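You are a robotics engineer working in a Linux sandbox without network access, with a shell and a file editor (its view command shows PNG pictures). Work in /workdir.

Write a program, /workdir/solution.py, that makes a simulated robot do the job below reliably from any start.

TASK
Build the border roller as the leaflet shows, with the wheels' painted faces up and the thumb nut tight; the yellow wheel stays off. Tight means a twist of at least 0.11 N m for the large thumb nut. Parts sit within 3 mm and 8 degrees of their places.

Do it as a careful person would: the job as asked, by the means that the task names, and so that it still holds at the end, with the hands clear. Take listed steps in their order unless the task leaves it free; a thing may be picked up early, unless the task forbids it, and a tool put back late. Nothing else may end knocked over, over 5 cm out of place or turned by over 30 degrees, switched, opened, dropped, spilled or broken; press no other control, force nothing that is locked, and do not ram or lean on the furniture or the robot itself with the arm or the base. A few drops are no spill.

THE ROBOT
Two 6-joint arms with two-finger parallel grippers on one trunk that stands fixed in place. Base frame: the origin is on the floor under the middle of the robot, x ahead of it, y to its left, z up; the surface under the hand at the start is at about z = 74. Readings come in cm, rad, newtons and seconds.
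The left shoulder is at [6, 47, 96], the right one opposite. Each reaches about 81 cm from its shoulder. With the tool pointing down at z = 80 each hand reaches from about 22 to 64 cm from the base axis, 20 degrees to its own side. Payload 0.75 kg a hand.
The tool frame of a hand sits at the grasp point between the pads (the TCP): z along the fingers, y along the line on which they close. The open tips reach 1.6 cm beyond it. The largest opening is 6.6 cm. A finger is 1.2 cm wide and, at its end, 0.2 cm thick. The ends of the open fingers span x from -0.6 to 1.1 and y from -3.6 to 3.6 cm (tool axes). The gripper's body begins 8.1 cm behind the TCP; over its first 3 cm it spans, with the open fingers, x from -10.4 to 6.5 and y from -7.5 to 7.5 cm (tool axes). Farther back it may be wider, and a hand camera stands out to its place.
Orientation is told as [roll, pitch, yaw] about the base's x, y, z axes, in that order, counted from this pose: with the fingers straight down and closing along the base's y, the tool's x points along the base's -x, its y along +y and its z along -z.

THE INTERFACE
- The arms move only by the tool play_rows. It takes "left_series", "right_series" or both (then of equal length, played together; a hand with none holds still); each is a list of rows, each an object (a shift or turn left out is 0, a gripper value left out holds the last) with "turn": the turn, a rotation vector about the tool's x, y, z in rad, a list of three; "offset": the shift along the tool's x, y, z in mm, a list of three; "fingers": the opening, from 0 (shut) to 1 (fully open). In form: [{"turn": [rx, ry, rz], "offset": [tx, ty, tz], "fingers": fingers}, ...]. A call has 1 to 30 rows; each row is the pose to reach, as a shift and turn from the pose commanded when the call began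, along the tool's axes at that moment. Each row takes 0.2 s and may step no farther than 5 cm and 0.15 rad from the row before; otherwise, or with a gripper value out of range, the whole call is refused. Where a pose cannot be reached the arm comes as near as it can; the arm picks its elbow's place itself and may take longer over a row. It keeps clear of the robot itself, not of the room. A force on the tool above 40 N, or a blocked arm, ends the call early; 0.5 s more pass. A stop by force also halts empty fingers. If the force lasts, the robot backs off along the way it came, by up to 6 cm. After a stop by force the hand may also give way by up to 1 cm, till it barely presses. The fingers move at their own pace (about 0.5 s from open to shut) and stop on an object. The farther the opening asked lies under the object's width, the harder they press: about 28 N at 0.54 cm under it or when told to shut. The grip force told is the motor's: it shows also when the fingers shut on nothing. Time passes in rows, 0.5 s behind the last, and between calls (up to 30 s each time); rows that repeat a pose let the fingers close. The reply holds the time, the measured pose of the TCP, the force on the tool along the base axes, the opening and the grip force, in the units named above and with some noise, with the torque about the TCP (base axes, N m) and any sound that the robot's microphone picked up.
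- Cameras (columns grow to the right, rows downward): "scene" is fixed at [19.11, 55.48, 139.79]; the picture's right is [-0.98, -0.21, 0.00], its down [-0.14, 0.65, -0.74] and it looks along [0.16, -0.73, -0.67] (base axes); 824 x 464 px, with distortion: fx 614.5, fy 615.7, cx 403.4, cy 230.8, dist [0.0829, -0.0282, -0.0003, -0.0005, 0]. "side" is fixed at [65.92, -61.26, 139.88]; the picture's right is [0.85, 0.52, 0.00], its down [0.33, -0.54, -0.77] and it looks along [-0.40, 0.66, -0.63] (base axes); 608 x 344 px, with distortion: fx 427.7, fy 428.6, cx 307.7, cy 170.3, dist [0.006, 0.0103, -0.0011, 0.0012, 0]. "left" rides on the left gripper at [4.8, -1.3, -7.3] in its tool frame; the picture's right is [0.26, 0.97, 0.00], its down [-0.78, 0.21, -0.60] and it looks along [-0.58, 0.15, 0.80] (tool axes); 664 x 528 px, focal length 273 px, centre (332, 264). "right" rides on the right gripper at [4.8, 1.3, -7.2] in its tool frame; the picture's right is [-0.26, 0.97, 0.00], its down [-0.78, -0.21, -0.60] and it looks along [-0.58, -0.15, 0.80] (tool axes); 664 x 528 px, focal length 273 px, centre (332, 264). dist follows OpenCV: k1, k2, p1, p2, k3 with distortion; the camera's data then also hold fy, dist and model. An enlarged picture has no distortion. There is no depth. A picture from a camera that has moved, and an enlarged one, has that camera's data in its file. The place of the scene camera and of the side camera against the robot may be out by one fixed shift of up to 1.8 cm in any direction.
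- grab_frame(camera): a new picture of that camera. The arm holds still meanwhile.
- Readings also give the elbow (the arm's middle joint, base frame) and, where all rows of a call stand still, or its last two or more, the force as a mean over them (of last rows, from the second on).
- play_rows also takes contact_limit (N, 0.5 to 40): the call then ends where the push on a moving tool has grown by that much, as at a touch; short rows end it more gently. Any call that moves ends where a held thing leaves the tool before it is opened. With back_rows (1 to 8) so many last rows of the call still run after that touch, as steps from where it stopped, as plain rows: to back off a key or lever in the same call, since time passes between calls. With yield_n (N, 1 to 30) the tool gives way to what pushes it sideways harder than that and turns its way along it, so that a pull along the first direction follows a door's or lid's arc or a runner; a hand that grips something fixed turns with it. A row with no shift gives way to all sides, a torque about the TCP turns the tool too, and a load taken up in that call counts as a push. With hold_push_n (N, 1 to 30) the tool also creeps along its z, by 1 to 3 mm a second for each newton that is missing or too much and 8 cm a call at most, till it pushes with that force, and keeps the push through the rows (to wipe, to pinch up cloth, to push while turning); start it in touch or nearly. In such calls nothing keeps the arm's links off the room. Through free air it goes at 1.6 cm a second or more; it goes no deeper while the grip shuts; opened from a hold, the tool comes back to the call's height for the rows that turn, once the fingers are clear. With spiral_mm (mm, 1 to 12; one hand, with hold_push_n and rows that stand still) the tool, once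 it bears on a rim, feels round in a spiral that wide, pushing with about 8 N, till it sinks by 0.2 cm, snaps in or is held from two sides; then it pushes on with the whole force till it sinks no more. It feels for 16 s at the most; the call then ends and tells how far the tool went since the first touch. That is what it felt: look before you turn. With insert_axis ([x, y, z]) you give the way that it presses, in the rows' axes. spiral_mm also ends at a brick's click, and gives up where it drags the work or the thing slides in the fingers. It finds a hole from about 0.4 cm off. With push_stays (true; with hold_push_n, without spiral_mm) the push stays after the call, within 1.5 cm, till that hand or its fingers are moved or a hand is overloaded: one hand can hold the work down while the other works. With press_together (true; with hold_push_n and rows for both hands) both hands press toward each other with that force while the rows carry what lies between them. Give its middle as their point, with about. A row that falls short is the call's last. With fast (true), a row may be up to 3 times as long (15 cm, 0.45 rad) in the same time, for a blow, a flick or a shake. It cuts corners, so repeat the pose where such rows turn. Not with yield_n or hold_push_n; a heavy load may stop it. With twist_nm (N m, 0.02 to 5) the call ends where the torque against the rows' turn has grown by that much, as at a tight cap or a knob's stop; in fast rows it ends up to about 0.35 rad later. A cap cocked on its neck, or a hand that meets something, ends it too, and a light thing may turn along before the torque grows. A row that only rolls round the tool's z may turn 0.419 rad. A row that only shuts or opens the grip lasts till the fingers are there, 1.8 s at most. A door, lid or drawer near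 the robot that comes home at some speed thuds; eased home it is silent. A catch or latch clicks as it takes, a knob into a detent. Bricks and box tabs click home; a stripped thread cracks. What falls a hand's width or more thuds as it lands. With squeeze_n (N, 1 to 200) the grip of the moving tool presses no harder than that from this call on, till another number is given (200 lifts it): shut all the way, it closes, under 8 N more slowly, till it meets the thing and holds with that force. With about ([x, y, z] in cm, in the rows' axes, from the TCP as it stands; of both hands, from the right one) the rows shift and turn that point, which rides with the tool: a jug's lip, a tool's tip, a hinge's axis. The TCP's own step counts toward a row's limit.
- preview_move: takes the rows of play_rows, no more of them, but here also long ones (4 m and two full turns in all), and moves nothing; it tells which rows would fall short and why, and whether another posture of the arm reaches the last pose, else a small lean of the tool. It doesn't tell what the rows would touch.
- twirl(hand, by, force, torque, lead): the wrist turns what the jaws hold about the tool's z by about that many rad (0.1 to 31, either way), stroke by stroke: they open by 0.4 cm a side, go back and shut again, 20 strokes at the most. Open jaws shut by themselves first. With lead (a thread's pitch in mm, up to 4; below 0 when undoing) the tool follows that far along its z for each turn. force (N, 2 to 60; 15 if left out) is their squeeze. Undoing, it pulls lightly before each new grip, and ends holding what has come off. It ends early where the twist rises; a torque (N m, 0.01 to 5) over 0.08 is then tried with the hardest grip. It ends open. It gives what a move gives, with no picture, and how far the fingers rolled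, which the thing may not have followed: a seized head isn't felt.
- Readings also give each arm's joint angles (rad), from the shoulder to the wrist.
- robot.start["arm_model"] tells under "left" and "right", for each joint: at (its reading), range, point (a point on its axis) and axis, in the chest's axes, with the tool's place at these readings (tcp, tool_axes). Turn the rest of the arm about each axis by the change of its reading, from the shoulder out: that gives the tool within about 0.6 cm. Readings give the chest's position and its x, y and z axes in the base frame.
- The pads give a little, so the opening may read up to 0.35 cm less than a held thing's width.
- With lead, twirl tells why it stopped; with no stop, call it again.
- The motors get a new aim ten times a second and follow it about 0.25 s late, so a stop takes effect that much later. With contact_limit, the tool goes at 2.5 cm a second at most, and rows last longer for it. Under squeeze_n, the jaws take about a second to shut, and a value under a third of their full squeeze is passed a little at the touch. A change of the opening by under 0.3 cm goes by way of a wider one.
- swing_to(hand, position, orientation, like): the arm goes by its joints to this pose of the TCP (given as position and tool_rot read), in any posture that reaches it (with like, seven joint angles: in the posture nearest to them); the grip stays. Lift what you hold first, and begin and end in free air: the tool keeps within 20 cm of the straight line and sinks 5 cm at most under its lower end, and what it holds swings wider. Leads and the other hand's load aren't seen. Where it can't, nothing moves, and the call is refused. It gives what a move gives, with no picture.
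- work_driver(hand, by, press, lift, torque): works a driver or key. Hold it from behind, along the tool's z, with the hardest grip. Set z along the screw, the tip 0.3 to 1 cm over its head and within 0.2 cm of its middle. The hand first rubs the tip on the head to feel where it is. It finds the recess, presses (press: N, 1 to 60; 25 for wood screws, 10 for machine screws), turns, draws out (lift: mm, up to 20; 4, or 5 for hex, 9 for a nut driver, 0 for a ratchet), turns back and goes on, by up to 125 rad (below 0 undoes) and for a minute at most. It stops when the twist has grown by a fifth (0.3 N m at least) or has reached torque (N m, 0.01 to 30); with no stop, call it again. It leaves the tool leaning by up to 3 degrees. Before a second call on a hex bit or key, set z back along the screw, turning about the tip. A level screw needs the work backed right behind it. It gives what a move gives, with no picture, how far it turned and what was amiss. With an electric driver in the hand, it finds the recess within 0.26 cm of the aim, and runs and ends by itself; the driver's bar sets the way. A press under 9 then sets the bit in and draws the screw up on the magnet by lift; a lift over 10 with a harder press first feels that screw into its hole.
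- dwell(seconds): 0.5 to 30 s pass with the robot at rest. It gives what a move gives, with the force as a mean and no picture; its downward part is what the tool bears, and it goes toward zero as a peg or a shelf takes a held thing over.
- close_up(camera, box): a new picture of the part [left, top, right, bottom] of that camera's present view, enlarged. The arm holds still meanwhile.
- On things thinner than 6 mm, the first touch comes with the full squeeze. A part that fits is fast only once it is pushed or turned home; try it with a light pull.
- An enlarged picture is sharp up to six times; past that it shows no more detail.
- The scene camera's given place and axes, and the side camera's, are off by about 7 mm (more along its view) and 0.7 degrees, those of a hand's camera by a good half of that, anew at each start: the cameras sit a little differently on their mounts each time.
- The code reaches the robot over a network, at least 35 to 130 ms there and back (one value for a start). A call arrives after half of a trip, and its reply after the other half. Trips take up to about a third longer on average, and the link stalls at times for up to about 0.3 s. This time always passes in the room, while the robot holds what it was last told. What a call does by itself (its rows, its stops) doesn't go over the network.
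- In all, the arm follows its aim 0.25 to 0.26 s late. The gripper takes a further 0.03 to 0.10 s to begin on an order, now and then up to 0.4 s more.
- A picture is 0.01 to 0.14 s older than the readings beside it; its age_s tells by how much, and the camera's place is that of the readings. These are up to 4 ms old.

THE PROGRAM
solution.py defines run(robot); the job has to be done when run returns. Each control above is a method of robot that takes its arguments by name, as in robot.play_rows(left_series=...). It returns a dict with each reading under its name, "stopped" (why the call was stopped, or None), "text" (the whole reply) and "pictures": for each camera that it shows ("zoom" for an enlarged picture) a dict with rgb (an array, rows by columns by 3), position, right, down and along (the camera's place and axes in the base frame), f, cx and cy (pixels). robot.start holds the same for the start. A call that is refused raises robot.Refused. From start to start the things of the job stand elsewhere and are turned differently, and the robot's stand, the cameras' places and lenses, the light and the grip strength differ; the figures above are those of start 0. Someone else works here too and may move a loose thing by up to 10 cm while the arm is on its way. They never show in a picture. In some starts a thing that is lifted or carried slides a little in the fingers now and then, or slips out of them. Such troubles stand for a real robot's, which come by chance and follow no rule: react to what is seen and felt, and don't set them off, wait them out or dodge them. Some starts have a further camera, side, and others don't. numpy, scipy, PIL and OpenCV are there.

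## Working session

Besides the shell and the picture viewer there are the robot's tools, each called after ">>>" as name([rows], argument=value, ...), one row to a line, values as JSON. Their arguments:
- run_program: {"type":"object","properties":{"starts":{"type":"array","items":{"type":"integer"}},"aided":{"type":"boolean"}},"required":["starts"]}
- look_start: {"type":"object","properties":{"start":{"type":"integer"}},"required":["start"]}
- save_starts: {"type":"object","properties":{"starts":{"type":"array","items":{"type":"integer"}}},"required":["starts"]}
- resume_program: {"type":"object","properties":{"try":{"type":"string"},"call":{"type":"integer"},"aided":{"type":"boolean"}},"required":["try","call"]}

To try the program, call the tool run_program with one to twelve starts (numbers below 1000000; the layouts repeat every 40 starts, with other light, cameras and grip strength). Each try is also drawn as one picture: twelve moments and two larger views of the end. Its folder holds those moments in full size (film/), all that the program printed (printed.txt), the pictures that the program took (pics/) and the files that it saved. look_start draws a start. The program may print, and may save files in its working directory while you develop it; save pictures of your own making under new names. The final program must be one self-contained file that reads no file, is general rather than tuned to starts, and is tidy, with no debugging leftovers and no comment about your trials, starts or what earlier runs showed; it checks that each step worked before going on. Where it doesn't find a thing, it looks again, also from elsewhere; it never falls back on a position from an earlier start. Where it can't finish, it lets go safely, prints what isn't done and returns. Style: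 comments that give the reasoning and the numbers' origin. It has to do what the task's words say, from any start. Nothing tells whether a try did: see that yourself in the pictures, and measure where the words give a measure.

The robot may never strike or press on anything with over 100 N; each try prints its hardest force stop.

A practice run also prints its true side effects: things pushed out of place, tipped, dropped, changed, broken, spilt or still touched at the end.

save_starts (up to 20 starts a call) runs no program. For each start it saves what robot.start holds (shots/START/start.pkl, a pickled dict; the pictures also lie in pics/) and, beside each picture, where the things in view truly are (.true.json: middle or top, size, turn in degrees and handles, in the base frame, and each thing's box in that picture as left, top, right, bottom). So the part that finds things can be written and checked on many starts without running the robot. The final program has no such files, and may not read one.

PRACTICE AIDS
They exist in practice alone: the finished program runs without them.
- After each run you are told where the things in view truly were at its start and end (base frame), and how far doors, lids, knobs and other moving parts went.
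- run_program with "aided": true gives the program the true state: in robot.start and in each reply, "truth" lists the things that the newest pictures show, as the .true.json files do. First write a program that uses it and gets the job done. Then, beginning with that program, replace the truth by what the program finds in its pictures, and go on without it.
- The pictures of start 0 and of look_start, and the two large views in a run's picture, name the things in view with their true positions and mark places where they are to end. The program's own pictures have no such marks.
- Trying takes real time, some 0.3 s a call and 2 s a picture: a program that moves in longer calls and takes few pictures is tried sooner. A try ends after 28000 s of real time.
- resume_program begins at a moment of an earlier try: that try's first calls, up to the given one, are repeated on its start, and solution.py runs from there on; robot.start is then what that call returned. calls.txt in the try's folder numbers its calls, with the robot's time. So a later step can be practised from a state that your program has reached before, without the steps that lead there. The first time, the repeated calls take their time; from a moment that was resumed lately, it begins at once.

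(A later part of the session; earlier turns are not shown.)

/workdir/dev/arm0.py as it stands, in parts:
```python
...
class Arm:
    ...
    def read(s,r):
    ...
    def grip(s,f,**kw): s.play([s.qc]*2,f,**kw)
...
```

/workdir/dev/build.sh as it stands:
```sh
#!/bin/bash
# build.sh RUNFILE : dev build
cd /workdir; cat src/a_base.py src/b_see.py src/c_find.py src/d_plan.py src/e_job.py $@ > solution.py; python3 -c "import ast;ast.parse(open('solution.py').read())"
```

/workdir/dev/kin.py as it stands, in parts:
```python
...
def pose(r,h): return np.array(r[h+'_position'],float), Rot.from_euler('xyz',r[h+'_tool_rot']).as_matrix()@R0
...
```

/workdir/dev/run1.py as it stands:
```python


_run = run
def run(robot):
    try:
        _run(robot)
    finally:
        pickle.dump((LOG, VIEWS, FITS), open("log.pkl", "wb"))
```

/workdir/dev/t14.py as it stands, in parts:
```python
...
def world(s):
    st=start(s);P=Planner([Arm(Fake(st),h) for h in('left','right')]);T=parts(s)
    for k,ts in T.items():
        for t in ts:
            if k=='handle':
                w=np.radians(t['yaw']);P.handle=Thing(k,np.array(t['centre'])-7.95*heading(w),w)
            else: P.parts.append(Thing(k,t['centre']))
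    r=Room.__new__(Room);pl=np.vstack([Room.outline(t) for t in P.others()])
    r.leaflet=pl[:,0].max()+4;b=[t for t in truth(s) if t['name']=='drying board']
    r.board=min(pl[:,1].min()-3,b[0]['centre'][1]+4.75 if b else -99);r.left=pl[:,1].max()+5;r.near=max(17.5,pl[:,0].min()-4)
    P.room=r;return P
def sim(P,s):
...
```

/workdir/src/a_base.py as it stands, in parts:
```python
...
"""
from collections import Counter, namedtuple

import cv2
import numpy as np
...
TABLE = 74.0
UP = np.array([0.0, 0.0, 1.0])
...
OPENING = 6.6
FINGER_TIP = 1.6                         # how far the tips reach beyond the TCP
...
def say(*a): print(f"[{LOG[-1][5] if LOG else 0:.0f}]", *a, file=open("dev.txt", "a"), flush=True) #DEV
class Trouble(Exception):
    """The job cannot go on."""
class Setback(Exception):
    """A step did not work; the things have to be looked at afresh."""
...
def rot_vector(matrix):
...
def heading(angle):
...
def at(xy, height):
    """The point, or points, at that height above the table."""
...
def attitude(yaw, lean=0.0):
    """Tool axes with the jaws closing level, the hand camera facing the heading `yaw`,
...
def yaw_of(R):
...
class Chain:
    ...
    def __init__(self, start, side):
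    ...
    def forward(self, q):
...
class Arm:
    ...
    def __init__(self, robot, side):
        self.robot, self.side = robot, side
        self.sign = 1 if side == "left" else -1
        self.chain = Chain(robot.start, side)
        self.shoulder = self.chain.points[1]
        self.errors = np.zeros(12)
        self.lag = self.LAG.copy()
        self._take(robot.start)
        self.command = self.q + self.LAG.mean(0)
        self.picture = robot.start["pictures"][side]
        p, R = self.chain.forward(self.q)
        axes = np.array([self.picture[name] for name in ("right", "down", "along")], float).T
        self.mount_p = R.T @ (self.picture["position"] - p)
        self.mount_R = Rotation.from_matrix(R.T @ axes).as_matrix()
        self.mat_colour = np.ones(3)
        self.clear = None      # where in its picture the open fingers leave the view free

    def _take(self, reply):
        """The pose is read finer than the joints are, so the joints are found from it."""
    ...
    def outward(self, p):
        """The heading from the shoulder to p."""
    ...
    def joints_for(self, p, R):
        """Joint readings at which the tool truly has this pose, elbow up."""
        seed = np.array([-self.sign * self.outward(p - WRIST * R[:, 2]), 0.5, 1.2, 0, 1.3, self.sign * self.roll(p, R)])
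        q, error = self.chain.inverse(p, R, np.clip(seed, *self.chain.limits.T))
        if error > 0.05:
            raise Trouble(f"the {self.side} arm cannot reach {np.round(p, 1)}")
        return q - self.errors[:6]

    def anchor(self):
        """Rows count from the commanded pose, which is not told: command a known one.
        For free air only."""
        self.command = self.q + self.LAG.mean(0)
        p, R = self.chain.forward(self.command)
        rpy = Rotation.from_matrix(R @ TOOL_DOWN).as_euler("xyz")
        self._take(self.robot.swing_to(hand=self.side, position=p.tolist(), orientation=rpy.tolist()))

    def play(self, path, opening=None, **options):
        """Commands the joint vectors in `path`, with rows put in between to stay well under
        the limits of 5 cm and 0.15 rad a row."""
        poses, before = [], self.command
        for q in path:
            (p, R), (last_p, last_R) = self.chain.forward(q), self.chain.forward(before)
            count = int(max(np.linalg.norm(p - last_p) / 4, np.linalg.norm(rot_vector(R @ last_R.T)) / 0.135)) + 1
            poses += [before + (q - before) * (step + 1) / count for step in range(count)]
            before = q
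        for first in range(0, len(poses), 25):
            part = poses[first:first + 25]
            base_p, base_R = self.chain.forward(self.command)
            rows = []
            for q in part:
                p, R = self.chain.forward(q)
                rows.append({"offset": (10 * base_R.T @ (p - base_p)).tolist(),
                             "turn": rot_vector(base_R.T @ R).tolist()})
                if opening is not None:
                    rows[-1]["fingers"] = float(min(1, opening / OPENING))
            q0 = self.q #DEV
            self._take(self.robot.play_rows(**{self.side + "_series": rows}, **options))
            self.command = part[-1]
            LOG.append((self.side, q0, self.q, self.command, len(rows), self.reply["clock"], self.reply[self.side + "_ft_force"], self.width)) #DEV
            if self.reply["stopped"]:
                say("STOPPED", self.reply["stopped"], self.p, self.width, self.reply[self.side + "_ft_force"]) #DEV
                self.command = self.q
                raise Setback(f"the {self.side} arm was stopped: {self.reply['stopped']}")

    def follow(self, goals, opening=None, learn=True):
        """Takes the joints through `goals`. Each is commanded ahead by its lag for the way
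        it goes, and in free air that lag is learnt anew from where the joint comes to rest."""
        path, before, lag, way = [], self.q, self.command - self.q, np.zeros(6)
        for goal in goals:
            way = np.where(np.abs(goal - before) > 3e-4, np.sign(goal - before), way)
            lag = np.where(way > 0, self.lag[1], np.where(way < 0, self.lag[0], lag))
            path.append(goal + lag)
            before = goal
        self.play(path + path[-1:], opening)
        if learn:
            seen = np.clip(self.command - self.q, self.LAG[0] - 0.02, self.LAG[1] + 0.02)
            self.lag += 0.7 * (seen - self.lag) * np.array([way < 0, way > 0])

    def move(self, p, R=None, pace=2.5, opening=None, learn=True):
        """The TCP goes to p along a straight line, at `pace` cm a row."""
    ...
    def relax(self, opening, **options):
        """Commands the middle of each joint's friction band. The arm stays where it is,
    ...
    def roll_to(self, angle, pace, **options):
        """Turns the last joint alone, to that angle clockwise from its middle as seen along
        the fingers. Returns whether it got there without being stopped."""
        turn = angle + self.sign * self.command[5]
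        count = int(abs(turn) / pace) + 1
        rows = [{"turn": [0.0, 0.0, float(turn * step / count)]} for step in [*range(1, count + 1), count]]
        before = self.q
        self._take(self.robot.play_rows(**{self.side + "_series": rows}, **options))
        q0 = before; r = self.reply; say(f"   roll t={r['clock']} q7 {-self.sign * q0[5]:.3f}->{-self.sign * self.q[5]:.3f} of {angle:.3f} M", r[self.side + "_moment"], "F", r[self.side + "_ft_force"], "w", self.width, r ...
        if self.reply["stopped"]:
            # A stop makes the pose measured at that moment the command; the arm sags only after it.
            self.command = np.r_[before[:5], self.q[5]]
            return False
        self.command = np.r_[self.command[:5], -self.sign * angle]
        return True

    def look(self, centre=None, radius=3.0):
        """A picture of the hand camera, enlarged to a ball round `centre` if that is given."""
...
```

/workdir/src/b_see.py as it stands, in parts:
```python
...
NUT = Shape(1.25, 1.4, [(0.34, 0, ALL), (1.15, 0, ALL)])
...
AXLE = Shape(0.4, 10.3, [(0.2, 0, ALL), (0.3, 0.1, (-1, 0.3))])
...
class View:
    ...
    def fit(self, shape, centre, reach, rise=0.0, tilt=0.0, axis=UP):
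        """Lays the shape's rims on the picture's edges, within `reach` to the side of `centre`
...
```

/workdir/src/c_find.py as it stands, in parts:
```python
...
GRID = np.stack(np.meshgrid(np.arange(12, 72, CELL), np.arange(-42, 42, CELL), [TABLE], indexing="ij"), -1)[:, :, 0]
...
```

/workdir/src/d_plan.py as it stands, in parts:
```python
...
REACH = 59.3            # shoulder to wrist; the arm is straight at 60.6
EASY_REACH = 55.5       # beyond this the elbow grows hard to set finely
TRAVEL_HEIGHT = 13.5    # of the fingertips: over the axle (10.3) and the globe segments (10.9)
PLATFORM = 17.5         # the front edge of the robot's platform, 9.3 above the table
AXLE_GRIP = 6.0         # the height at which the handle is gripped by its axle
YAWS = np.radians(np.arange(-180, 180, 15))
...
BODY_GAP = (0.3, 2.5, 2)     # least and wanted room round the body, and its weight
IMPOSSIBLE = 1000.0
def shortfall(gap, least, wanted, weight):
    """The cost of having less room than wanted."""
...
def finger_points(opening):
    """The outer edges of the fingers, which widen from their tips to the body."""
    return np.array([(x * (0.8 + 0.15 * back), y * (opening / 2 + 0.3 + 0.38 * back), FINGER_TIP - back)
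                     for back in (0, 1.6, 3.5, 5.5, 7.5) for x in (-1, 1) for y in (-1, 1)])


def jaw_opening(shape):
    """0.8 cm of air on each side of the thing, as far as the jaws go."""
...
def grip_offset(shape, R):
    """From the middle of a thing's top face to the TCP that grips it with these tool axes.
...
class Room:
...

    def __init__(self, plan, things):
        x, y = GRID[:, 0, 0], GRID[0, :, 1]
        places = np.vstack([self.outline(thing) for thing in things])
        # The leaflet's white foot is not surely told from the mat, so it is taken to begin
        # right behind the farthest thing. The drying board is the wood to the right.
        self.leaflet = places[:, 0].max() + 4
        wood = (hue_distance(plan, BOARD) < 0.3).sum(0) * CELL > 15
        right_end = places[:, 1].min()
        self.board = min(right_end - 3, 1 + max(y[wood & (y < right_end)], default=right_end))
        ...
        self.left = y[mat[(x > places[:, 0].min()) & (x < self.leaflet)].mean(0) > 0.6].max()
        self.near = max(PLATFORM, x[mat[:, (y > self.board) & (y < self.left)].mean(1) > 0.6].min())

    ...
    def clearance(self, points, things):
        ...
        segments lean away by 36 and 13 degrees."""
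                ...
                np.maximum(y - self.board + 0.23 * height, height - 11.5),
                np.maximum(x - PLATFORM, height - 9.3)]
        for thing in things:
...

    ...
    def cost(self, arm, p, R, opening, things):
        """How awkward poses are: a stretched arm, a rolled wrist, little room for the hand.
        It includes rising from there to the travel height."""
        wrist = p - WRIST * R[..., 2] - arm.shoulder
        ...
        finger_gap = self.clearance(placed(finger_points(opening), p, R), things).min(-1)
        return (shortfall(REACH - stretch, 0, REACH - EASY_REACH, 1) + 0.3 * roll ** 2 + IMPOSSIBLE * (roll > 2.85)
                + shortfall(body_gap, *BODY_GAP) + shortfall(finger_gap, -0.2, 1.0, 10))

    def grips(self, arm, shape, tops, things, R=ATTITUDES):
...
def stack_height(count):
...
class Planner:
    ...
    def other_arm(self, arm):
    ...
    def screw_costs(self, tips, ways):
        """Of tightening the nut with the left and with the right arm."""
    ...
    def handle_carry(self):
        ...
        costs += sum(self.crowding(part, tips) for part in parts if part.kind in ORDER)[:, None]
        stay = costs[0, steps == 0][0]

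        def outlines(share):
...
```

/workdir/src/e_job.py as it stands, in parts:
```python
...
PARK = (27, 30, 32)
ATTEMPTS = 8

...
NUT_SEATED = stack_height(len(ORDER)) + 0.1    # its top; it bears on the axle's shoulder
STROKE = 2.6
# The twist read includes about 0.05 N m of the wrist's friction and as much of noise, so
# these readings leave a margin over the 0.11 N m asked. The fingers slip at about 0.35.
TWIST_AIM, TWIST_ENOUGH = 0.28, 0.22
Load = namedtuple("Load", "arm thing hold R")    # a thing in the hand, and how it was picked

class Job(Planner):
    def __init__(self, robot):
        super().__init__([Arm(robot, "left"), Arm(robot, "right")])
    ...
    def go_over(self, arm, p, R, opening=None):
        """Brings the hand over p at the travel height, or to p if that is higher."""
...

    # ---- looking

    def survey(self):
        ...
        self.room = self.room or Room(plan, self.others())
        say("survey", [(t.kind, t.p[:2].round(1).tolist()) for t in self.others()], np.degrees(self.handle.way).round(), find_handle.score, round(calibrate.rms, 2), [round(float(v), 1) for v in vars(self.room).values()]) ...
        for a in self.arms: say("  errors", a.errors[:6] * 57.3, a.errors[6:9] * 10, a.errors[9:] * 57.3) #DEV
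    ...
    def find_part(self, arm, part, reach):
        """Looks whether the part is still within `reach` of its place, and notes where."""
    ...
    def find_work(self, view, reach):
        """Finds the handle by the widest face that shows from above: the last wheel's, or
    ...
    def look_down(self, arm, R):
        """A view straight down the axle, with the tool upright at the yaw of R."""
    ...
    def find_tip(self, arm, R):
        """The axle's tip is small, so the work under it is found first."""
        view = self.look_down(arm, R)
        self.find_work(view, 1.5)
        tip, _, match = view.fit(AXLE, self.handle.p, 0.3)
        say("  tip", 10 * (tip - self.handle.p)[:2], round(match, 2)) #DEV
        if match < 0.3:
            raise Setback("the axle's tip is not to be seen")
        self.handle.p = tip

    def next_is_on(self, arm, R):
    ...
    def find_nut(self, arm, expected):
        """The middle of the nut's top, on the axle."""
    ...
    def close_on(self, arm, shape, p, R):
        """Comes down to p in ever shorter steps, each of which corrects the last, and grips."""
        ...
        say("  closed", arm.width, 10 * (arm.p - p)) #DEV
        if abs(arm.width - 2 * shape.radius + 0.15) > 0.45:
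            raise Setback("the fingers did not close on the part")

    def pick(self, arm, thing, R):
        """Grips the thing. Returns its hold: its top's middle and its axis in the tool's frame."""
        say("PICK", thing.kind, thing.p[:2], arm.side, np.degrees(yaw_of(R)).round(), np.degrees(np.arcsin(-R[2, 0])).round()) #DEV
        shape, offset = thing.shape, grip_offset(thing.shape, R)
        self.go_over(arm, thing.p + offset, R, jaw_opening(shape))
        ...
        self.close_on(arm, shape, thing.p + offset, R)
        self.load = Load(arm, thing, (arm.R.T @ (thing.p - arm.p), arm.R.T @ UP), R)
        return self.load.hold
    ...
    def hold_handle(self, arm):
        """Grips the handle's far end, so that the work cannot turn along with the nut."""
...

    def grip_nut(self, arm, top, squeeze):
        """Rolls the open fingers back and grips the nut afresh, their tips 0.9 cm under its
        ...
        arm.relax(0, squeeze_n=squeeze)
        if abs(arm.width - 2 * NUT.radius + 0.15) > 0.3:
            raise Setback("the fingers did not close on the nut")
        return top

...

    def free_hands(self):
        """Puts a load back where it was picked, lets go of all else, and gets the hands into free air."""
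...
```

```bash
cd /workdir; python3 - <<'E'
import re
def sub(f,a,b,n=1):
    s=open(f).read(); assert s.count(a)>=1,(f,a); assert n!=1 or s.count(a)==1,(f,a,s.count(a)); open(f,'w').write(s.replace(a,b))
A='src/a_base.py';D='src/d_plan.py';J='src/e_job.py'
sub(A,'from collections import Counter, namedtuple\n','from collections import Counter, namedtuple\nfrom contextlib import contextmanager\n')
sub(A,'''        self.command = self.q + self.LAG.mean(0)
        self.picture''','''        self.command = self.q + self.LAG.mean(0)
        self.anchored = False  # whether `command` is known for sure
        self.picture''')
sub(A,'''            raise Trouble(f"the {self.side} arm cannot reach {np.round(p, 1)}")
        return q - self.errors[:6]
''','''            raise Setback(f"the {self.side} arm cannot reach {np.round(p, 1)}")
        return q - self.errors[:6]

    def row(self, q):
        """The row that commands these joint angles."""
        (p, R), (base_p, base_R) = self.chain.forward(q), self.chain.forward(self.command)
        return {"offset": (10 * base_R.T @ (p - base_p)).tolist(), "turn": rot_vector(base_R.T @ R).tolist()}

    def reaches(self, p, R):
        """Whether the robot would let the tool go straight down to that pose."""
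        rows = [self.row(self.joints_for(p, R) + self.lag[1])]
        return "fall short" not in self.robot.preview_move(**{self.side + "_series": rows})["text"]
''')
sub(A,'''        self._take(self.robot.swing_to(hand=self.side, position=p.tolist(), orientation=rpy.tolist()))
''','''        self._take(self.robot.swing_to(hand=self.side, position=p.tolist(), orientation=rpy.tolist(),
                                       like=self.reply[self.side + "_joint angles"]))
        self.anchored = True
''')
sub(A,'''            base_p, base_R = self.chain.forward(self.command)
            rows = []
            for q in part:
                p, R = self.chain.forward(q)
                rows.append({"offset": (10 * base_R.T @ (p - base_p)).tolist(),
                             "turn": rot_vector(base_R.T @ R).tolist()})
                if opening is not None:
                    rows[-1]["fingers"] = float(min(1, opening / OPENING))
''','''            rows = [{**self.row(q), **fingers} for q in part]
''')
sub(A,'''        for first in range(0, len(poses), 25):
''','''        fingers = {} if opening is None else {"fingers": float(min(1, opening / OPENING))}
        for first in range(0, len(poses), 25):
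''')
sub(A,'''                self.command = self.q
                raise Setback''','''                self.command, self.anchored = self.q, False
                raise Setback''')
sub(A,'''        if learn:
''','''        if learn and self.anchored:
''')
sub(A,'''            # A stop makes the pose measured at that moment the command; the arm sags only after it.
            self.command = np.r_[before[:5], self.q[5]]
            return False
''','''            self.command, self.anchored = np.r_[before[:5], self.q[5]], False
            return False
''')
sub(D,'''PLATFORM = 17.5         # the front edge of the robot's platform, 9.3 above the table
''','''PLATFORM = 17.5, 10.5   # the front edge and the height of the robot's platform, as preview_move keeps them
''')
sub(D,'''    """The outer edges of the fingers, which widen from their tips to the body."""
    return np.array([(x * (0.8 + 0.15 * back), y * (opening / 2 + 0.3 + 0.38 * back), FINGER_TIP - back)
                     for back in (0, 1.6, 3.5, 5.5, 7.5) for x in (-1, 1) for y in (-1, 1)])
''','''    """The outer edges of the fingers, which widen from their tips to the body. The slopes
    are those at which preview_move lets them near the platform."""
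    return np.array([(x, side * (opening / 2 + 0.3 + 0.4 * back), FINGER_TIP - back) for back in (0, 1.6, 3.5, 5.5, 7.5)
                     for x in (-0.6 - 0.36 * back, 1.1 + 0.26 * back) for side in (-1, 1)])
''')
sub(D,'max(PLATFORM, x[','max(PLATFORM[0], x[')
sub(D,'np.maximum(x - PLATFORM, height - 9.3)]','np.maximum(x - PLATFORM[0], height - PLATFORM[1])]')
sub(D,'''    def __init__(self, plan, things):
        x, y = GRID''','''    def __init__(self, plan, things):
        self.failed = []    # arm, place and tool axes of the steps that went wrong
        x, y = GRID''')
sub(D,'''        return (shortfall(REACH - stretch, 0, REACH - EASY_REACH, 1) + 0.3 * roll ** 2 + IMPOSSIBLE * (roll > 2.85)
                + shortfall(body_gap, *BODY_GAP) + shortfall(finger_gap, -0.2, 1.0, 10))
''','''        # The trace of one set of axes in the other is over 2.9 where they differ by under 18 degrees.
        failures = sum((np.linalg.norm(p - failed_p, axis=-1) < 3) & ((R * failed_R).sum((-1, -2)) > 2.9)
                       for failed_arm, failed_p, failed_R in self.failed if failed_arm is arm)
        return (shortfall(REACH - stretch, 0, REACH - EASY_REACH, 1) + 0.3 * roll ** 2 + IMPOSSIBLE * (roll > 2.85)
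                + shortfall(body_gap, *BODY_GAP) + shortfall(finger_gap, -0.2, 1.0, 10) + 8 * failures)
''')
sub(D,'''        """How awkward poses are: a stretched arm, a rolled wrist, little room for the hand.
        It includes rising from there to the travel height."""''','''        """How awkward poses are: a stretched arm, a rolled wrist, little room for the hand,
        or a failure there before. It includes rising from there to the travel height."""''')
sub(D,'''        stay = costs[0, steps == 0][0]
''','''        costs += shortfall(tips[:, :1] - PLATFORM[0], 0, 8, 1)    # room for the open fingers at the lowest wheel
        stay = costs[0, steps == 0][0]
''')
sub(J,'ATTEMPTS = 8','ATTEMPTS = 12')
sub(J,'''    # ---- looking
''','''    @contextmanager
    def trying(self, arm, p, R):
        """Notes the pose of a step that goes wrong, so that another is preferred next time."""
        try:
            yield
        except Setback:
            self.room.failed.append((arm, p, R))
            raise

    # ---- looking
''')
sub(J,'''        view = self.look_down(arm, R)
        self.find_work(view, 1.5)
        tip, _, match = view.fit(AXLE, self.handle.p, 0.3)
        say("  tip", 10 * (tip - self.handle.p)[:2], round(match, 2)) #DEV
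        if match < 0.3:
            raise Setback("the axle's tip is not to be seen")
''','''        view = self.look_down(arm, R)
        with self.trying(arm, arm.p, arm.R):
            self.find_work(view, 1.5)
            tip, _, match = view.fit(AXLE, self.handle.p, 0.3)
            say("  tip", 10 * (tip - self.handle.p)[:2], round(match, 2)) #DEV
            if match < 0.3:
                raise Setback("the axle's tip is not to be seen")
''')
sub(J,'''        if abs(arm.width - 2 * shape.radius + 0.15) > 0.45:
            raise Setback("the fingers did not close on the part")
''','''        check_grip(arm, shape)
''')
sub(J,'''        if abs(arm.width - 2 * NUT.radius + 0.15) > 0.3:
            raise Setback("the fingers did not close on the nut")
''','''        check_grip(arm, NUT)
''')
sub(J,'''class Job(Planner):
''','''def check_grip(arm, shape):
    """The pads give by up to 0.35 cm, and the nut is 0.2 cm wider across its ridges."""
    if not -0.6 < arm.width - 2 * shape.radius < 0.4:
        raise Setback("the fingers did not close on the part")


class Job(Planner):
''')
s=open(J).read()
a=s.index('        shape, offset = thing.shape, grip_offset(thing.shape, R)'); b=s.index('        self.load = Load(arm, thing')
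s=s[:a]+'''        offset = grip_offset(thing.shape, R)
        with self.trying(arm, thing.p + offset, R):
            self.approach(arm, thing, R)
            # The robot keeps off its platform by its own readings, which are some millimetres
            # out. Right next to it, the 1.2 cm wide fingers may have to grip off the middle.
            for shy in (0, 0.15, 0.3, 0.45):
                p = thing.p + offset + (shy, 0, 0)
                if arm.reaches(p - (0.1, 0, 0), R):
                    break
                say("  shy", shy) #DEV
            else:
                raise Setback(f"the fingers cannot get at the {thing.kind} part")
            self.close_on(arm, thing.shape, p, R)
'''+s[b:]
s=s.replace('''    def pick(self, arm, thing, R):
''','''    def approach(self, arm, thing, R):
        """Comes down over the thing with open fingers, finding it from afar and from near."""
        offset = grip_offset(thing.shape, R)
        # A camera that leans by over 12 degrees would look past what is straight below it,
        # so the hand draws back by this much for each cm of height.
        back = min(0, R[2, 0] + 0.2) * heading(yaw_of(R))
        self.go_over(arm, thing.p + offset + TRAVEL_HEIGHT * back, R, jaw_opening(thing.shape))
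        if thing is self.handle:
            self.find_work(arm.look(at(thing.p, stack_height(self.built)), 5.0), 2.0)
            arm.move(thing.p + offset + 5.5 * UP + AXLE.height * back, R)
            self.find_work(arm.look(at(thing.p, stack_height(self.built)), 3.5), 0.8)
        else:
            self.find_part(arm, thing, 2.0)
            if back.any():
                self.go_over(arm, thing.p + offset, R)
            arm.move(thing.p + offset + 3.5 * UP, R)
            self.find_part(arm, thing, 0.8)

    def pick(self, arm, thing, R):
''')
a=s.index('    def grip_nut('); b=s.index('    def free_hands(')
s=s[:a]+'''    def reach_nut(self, arm):
        """Comes down from free air until the open fingers stand round the nut."""
        top = at(self.handle.p, NUT_SEATED + 0.4)
        R = attitude(arm.outward(top) + STROKE)
        self.go_over(arm, top, R, jaw_opening(NUT))
        arm.anchor()
        top = self.find_nut(arm, top)
        for height in (2.5, 1.0, 0.3):
            arm.move(top + (NUT_GRIP + height) * UP, R)
        return top

    def grip_nut(self, arm, top, squeeze):
        """Rolls the open fingers back and grips the nut afresh. Returns where its top is."""
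        arm.relax(jaw_opening(NUT))
        arm.roll_to(-STROKE, 0.4)
        top = self.find_nut(arm, top)
        p = top + NUT_GRIP * UP
        for _ in range(4):
            if np.linalg.norm(arm.p - p) > 0.17:
                arm.move(p, attitude(yaw_of(arm.R)))
                say("   moved", 10 * (arm.p - p)) #DEV
        arm.relax(0, squeeze_n=squeeze)
        check_grip(arm, NUT)
        return top

    def run_down(self, arm):
        """Turns the nut with a light grip, stroke by stroke, until the twist rises."""
        top = self.reach_nut(arm)
        for _ in range(12):
            last, top = top, self.grip_nut(arm, top, 12)
            if top[2] > last[2] - 0.03 and top[2] - TABLE > NUT_SEATED + 0.3:
                # The thread has not taken yet: bear on it with a few newtons.
                arm.move(arm.p - 0.15 * UP, learn=False)
            if not arm.roll_to(STROKE, 0.3, twist_nm=0.1):
                arm.relax(jaw_opening(NUT))
                return
        raise Setback("the nut does not run down")

    def tighten(self, arm):
        """Turns the nut in small steps with the hardest grip. Returns the greatest twist
        that is read twice running."""
        top = self.grip_nut(arm, self.reach_nut(arm), 200)
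        twists = [0.0, 0.0]
        if top[2] - TABLE < NUT_SEATED + 0.4:
            for step in range(1, 25):
                if not arm.roll_to(-STROKE + 0.03 * step, 0.1):
                    break
                twists.append(arm.twist)
                if (min(twists[-2:]) > TWIST_AIM or max(twists) > TWIST_AIM + 0.1
                        or sum(twist > TWIST_ENOUGH for twist in twists) > 5):
                    break
        arm.relax(jaw_opening(NUT))
        say("  TWIST", max(map(min, twists, twists[1:])), twists) #DEV
        return max(map(min, twists, twists[1:]))

    def screw(self):
        """One hand holds the handle while the other runs the nut down and tightens it."""
        costs = self.screw_costs(self.handle.p, self.handle.way)
        if costs.min() >= IMPOSSIBLE:
            raise Trouble("the handle lies where it cannot be held while the nut is turned")
        arm = self.arms[costs.argmin()]
        say("SCREW", arm.side, costs) #DEV
        self.hold_handle(self.other_arm(arm))
        for _ in range(4):
            self.run_down(arm)
            self.tight = self.tighten(arm) > TWIST_ENOUGH
            if self.tight:
                return
        raise Setback("the nut does not come tight")

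'''+s[b:]
s=s.replace('''STROKE = 2.6
''','''NUT_GRIP = FINGER_TIP - 0.9                    # the TCP over its top: the tips stay 0.5 cm off the wheel
STROKE = 2.6
''')
open(J,'w').write(s)
sub(J,'[round(float(v), 1) for v in vars(self.room).values()]','[round(float(v), 1) for v in list(vars(self.room).values())[1:]]')
sub('dev/t14.py','P.room=r;','r.failed=[];P.room=r;')
E
dev/build.sh dev/run1.py; cd dev; (python3 t14.py $(seq 0 19) > t14a.txt & python3 t14.py $(seq 20 39) > t14b.txt; wait); cat t14a.txt t14b.txt
```

```text
0 n=8 h=[37. -3.] -156 MOVE(3179>42) r-0/-0 to [26. -4.] -51 stay(25) sp:r-10(2) bl:l-10(5) sp:r10(2) gr:r0(0) sp:r-20(9) re:l0(1) nu:l10(13) 8s
1 n=8 h=[37. -1.] -168 MOVE(2199>37) r15/10 to [26.  2.] -78 stay(20) sp:l0(1) bl:l-10(6) sp:l0(0) gr:r0(3) sp:l15(5) re:l0(0) nu:r15(13) 9s
2 n=8 h=[34. -5.] 133 MOVE(2160>18) r90/0 to [28.  0.] 88 stay(5) sp:l0(0) bl:l10(2) sp:r0(0) gr:r-10(3) sp:l-0(0) re:l0(0) nu:l0(0) 3s
3 n=8 h=[51. 20.] -175 MOVE(1765>44) l-0/-0 to [32.  0.] 80 stay(27) sp:l10(3) bl:l0(1) sp:r-10(4) gr:r10(10) sp:r-20(9) re:l-0(1) nu:l15(5) 3s
4 n=8 h=[ 48. -10.] -167 MOVE(1339>37) r15/10 to [32.  0.] -92 stay(19) sp:r0(1) bl:l0(1) sp:l0(1) gr:r-0(1) sp:l15(11) re:r20(12) nu:r0(1) 8s
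5 n=8 h=[44. 20.] 78 MOVE(1593>64) l-45/0 to [22.  2.] 78 stay(48) sp:l10(4) bl:l0(1) sp:r0(1) gr:r-10(2) sp>r40(40) sp:r0(0) re:l0(0) nu:l15(8) 10s
6 n=8 h=[30.  2.] 79 stay(16) sp:r0(1) bl:r15(9) sp:r0(2) gr:r0(1) sp:r15(11) re:l0(0) nu:r0(1) 2s
7 n=8 h=[ 45. -17.] 151 MOVE(53>44) r90/0 to [30.  2.] 61 stay(21) sp:l0(0) bl:r10(10) sp:r0(1) gr:r0(1) sp:r25(14) re:l15(5) nu:r0(1) 10s
8 n=8 h=[26. -5.] -97 MOVE(1090>21) r45/0 to [24.  2.] -67 stay(8) sp:l10(3) bl:l10(3) sp:r-10(3) gr:r0(0) sp:r-10(3) re:l0(0) nu:l10(2) 3s
9 n=8 h=[57. 12.] 178 MOVE(1674>65) l-15/20 to [34.  0.] 58 stay(40) sp:l0(1) bl:l0(1) sp:l0(1) gr:r-28(32) sp:l20(10) re:l10(3) nu:l0(1) 10s
10 n=8 h=[ 47. -10.] -160 MOVE(2349>34) r15/10 to [32.  0.] -100 stay(19) sp:r0(1) bl:l15(8) sp:r20(9) gr:r-0(1) sp:l20(9) re:l0(1) nu:r0(1) 3s
11 n=8 h=[53.  8.] -179 MOVE(1449>72) l-15/20 to [36.  0.] 61 stay(47) sp:l-10(3) bl:l-10(3) sp:l-10(4) gr:r20(18) sp:l0(4) re:l-10(3) nu:l25(17) 15s
12 n=8 h=[40.  7.] -143 MOVE(1070>25) l-105/0 to [28.  2.] -38 stay(8) sp:l0(0) bl:l10(3) sp:l0(0) gr:r0(1) sp:r-10(5) re:l0(0) nu:l0(0) 3s
13 n=8 h=[26.  4.] -10 MOVE(1112>24) l-45/0 to [26.  2.] -40 stay(11) sp:l0(1) bl:l10(2) sp:l0(0) gr:r0(2) sp:r-10(4) re:l20(8) nu:l0(0) 3s
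14 n=8 h=[54. -2.] -168 MOVE(1302>46) r30/30 to [32.  0.] -48 stay(16) sp:r0(1) bl:l20(12) sp:l-10(4) gr:r0(1) sp:l15(5) re:l0(1) nu:l0(2) 4s
15 n=8 h=[36.  7.] -75 MOVE(61>42) l-75/0 to [34.  0.] -45 stay(26) sp:l0(1) bl:l15(7) sp:l0(2) gr:r15(6) sp:l15(6) re:l25(14) nu:r0(1) 10s
16 n=8 h=[49. -2.] -152 MOVE(1213>40) r45/20 to [30.  0.] -62 stay(18) sp:r0(0) bl:l20(10) sp:r0(0) gr:r0(0) sp:l15(8) re:l0(0) nu:r-20(9) 3s
17 n=8 h=[39.  8.] -159 MOVE(1128>45) l-120/0 to [24.  4.] -39 stay(27) sp:l10(3) bl:l0(1) sp:l0(0) gr:r0(9) sp:l-20(8) re:l0(1) nu:r-10(3) 3s
18 n=8 h=[36. -3.] -165 MOVE(3293>36) r15/0 to [26.  0.] -75 stay(20) sp:r0(1) bl:r15(5) sp:r-10(6) gr:l0(1) sp:r15(13) re:l0(2) nu:l0(0) 11s
19 n=8 h=[40. -0.] -160 MOVE(2168>27) r30/10 to [26.  0.] -85 stay(12) sp:r0(1) bl:l20(10) sp:l10(2) gr:r0(0) sp:l-10(3) re:l-10(2) nu:l0(0) 3s
20 n=8 h=[39.  0.] 151 MOVE(1167>26) l-30/10 to [24.  2.] 76 stay(7) sp:l10(3) bl:l15(5) sp:l0(0) gr:r-10(2) sp:r0(0) re:l0(0) nu:l0(0) 3s
21 n=8 h=[46.  4.] -170 MOVE(1134>61) l-15/15 to [34.  0.] 70 stay(36) sp:r0(2) bl:l0(1) sp:r-10(5) gr:l25(17) sp:r-10(14) re:l0(1) nu:l0(2) 17s
22 n=8 h=[39. -1.] -155 MOVE(2180>35) r15/10 to [28. -2.] -65 stay(19) sp:l0(1) bl:r20(9) sp:l0(1) gr:r-0(0) sp:l20(13) re:l-10(5) nu:l0(1) 9s
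23 n=8 h=[37.  3.] -107 MOVE(65>34) l-105/0 to [24. -4.] -32 stay(19) sp:l10(4) bl:l0(1) sp:l0(1) gr:l10(5) sp:l10(11) re:l-0(3) nu:r-10(4) 3s
24 n=8 h=[37.  6.] -161 MOVE(2179>25) l-90/0 to [26.  4.] -86 stay(11) sp:l0(1) bl:l0(0) sp:l0(2) gr:r0(1) sp:l15(5) re:l0(0) nu:r0(1) 3s
25 n=8 h=[49.  1.] -165 MOVE(1207>59) l-60/25 to [34.  0.] -90 stay(38) sp:l10(3) bl:l30(28) sp:r-10(3) gr:l20(13) sp:l-10(5) re:l0(1) nu:l10(3) 16s
26 n=8 h=[45.  5.] -162 MOVE(103>30) l-15/10 to [30.  2.] 93 stay(12) sp:l0(0) bl:l15(7) sp:l0(0) gr:r0(1) sp:r15(6) re:l0(0) nu:r0(1) 3s
27 n=8 h=[34.  4.] 89 MOVE(1096>39) l-45/0 to [26.  2.] 59 stay(26) sp:r-0(1) bl:r0(1) sp:l10(2) gr:r0(1) sp:l15(7) re:l-10(5) nu:r20(16) 8s
28 n=8 h=[36.  6.] -148 MOVE(2181>26) l-105/0 to [26.  2.] -43 stay(9) sp:l0(1) bl:l0(0) sp:l0(1) gr:r0(5) sp:l10(2) re:l0(0) nu:l0(0) 3s
29 n=8 h=[43.  4.] -141 MOVE(125>38) l-90/10 to [28.  2.] -81 stay(23) sp:l0(0) bl:l0(0) sp:r-10(4) gr:l0(0) sp:l30(22) re:r0(2) nu:l20(8) 10s
30 n=8 h=[49.  4.] 167 MOVE(1257>55) l-60/15 to [24.  0.] -73 stay(31) sp:r10(3) bl:l0(1) sp:r0(2) gr:r0(0) sp:r-28(24) re:l-10(2) nu:l15(9) 10s
31 n=8 h=[35. -2.] -101 MOVE(1082>49) r60/0 to [34.  0.] -101 stay(36) sp:r0(2) bl:l-10(3) sp:l-0(7) gr:l0(1) sp:l20(13) re:l0(1) nu:l15(9) 11s
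32 n=8 h=[38. 12.] -119 MOVE(73>44) l-105/0 to [24.  2.] -29 stay(28) sp:l10(3) bl:l15(9) sp:l10(3) gr:r0(1) sp:r-20(9) re:l0(0) nu:l20(13) 10s
33 n=8 h=[43.  9.] -91 stay(66) sp:l25(14) bl:l10(2) sp>r10(19) sp:l0(3) gr>r-20(27) gr:l15(7) sp>r35(34) sp:l0(3) re:l-10(3) nu:l10(2) 56s
34 n=8 h=[44.  0.] -172 MOVE(2140>26) r45/15 to [28.  0.] -82 stay(8) sp:r0(1) bl:l10(3) sp:l10(2) gr:r0(0) sp:l-10(3) re:l0(0) nu:l0(0) 3s
35 n=8 h=[57. -4.] 80 MOVE(2332>76) r75/35 to [32. -2.] -40 stay(30) sp:r0(0) bl:l10(12) sp:r0(0) gr:r0(1) sp:r0(0) re:l20(14) nu:r-10(4) 10s
36 n=8 h=[36.  5.] -126 MOVE(1139>68) l-90/0 to [26.  2.] -81 stay(54) sp:r0(1) bl:l15(5) sp:r15(14) gr:r0(1) sp:l20(16) re:l0(1) nu>r40(39) nu:r0(0) 30s
37 n=8 h=[53. 15.] -145 MOVE(112>69) l-60/10 to [46. 12.] -85 stay(54) sp:l0(0) bl:l0(1) sp:l0(0) gr:l20(10) sp:l20(10) re:l10(3) nu:l-10(4) 3s
38 n=8 h=[41. 18.] -90 stay(51) sp:l10(5) bl:l15(6) sp>r0(13) sp:l0(0) gr>r-10(15) gr:l0(0) sp>r0(13) sp:l0(0) re:l-10(5) nu:l0(0) 33s
39 n=8 h=[42.  4.] -167 MOVE(1107>32) l-90/10 to [28.  0.] -92 stay(16) sp:l0(0) bl:l0(0) sp:l0(0) gr:r0(0) sp:r25(16) re:l15(8) nu:l0(1) 10s
```

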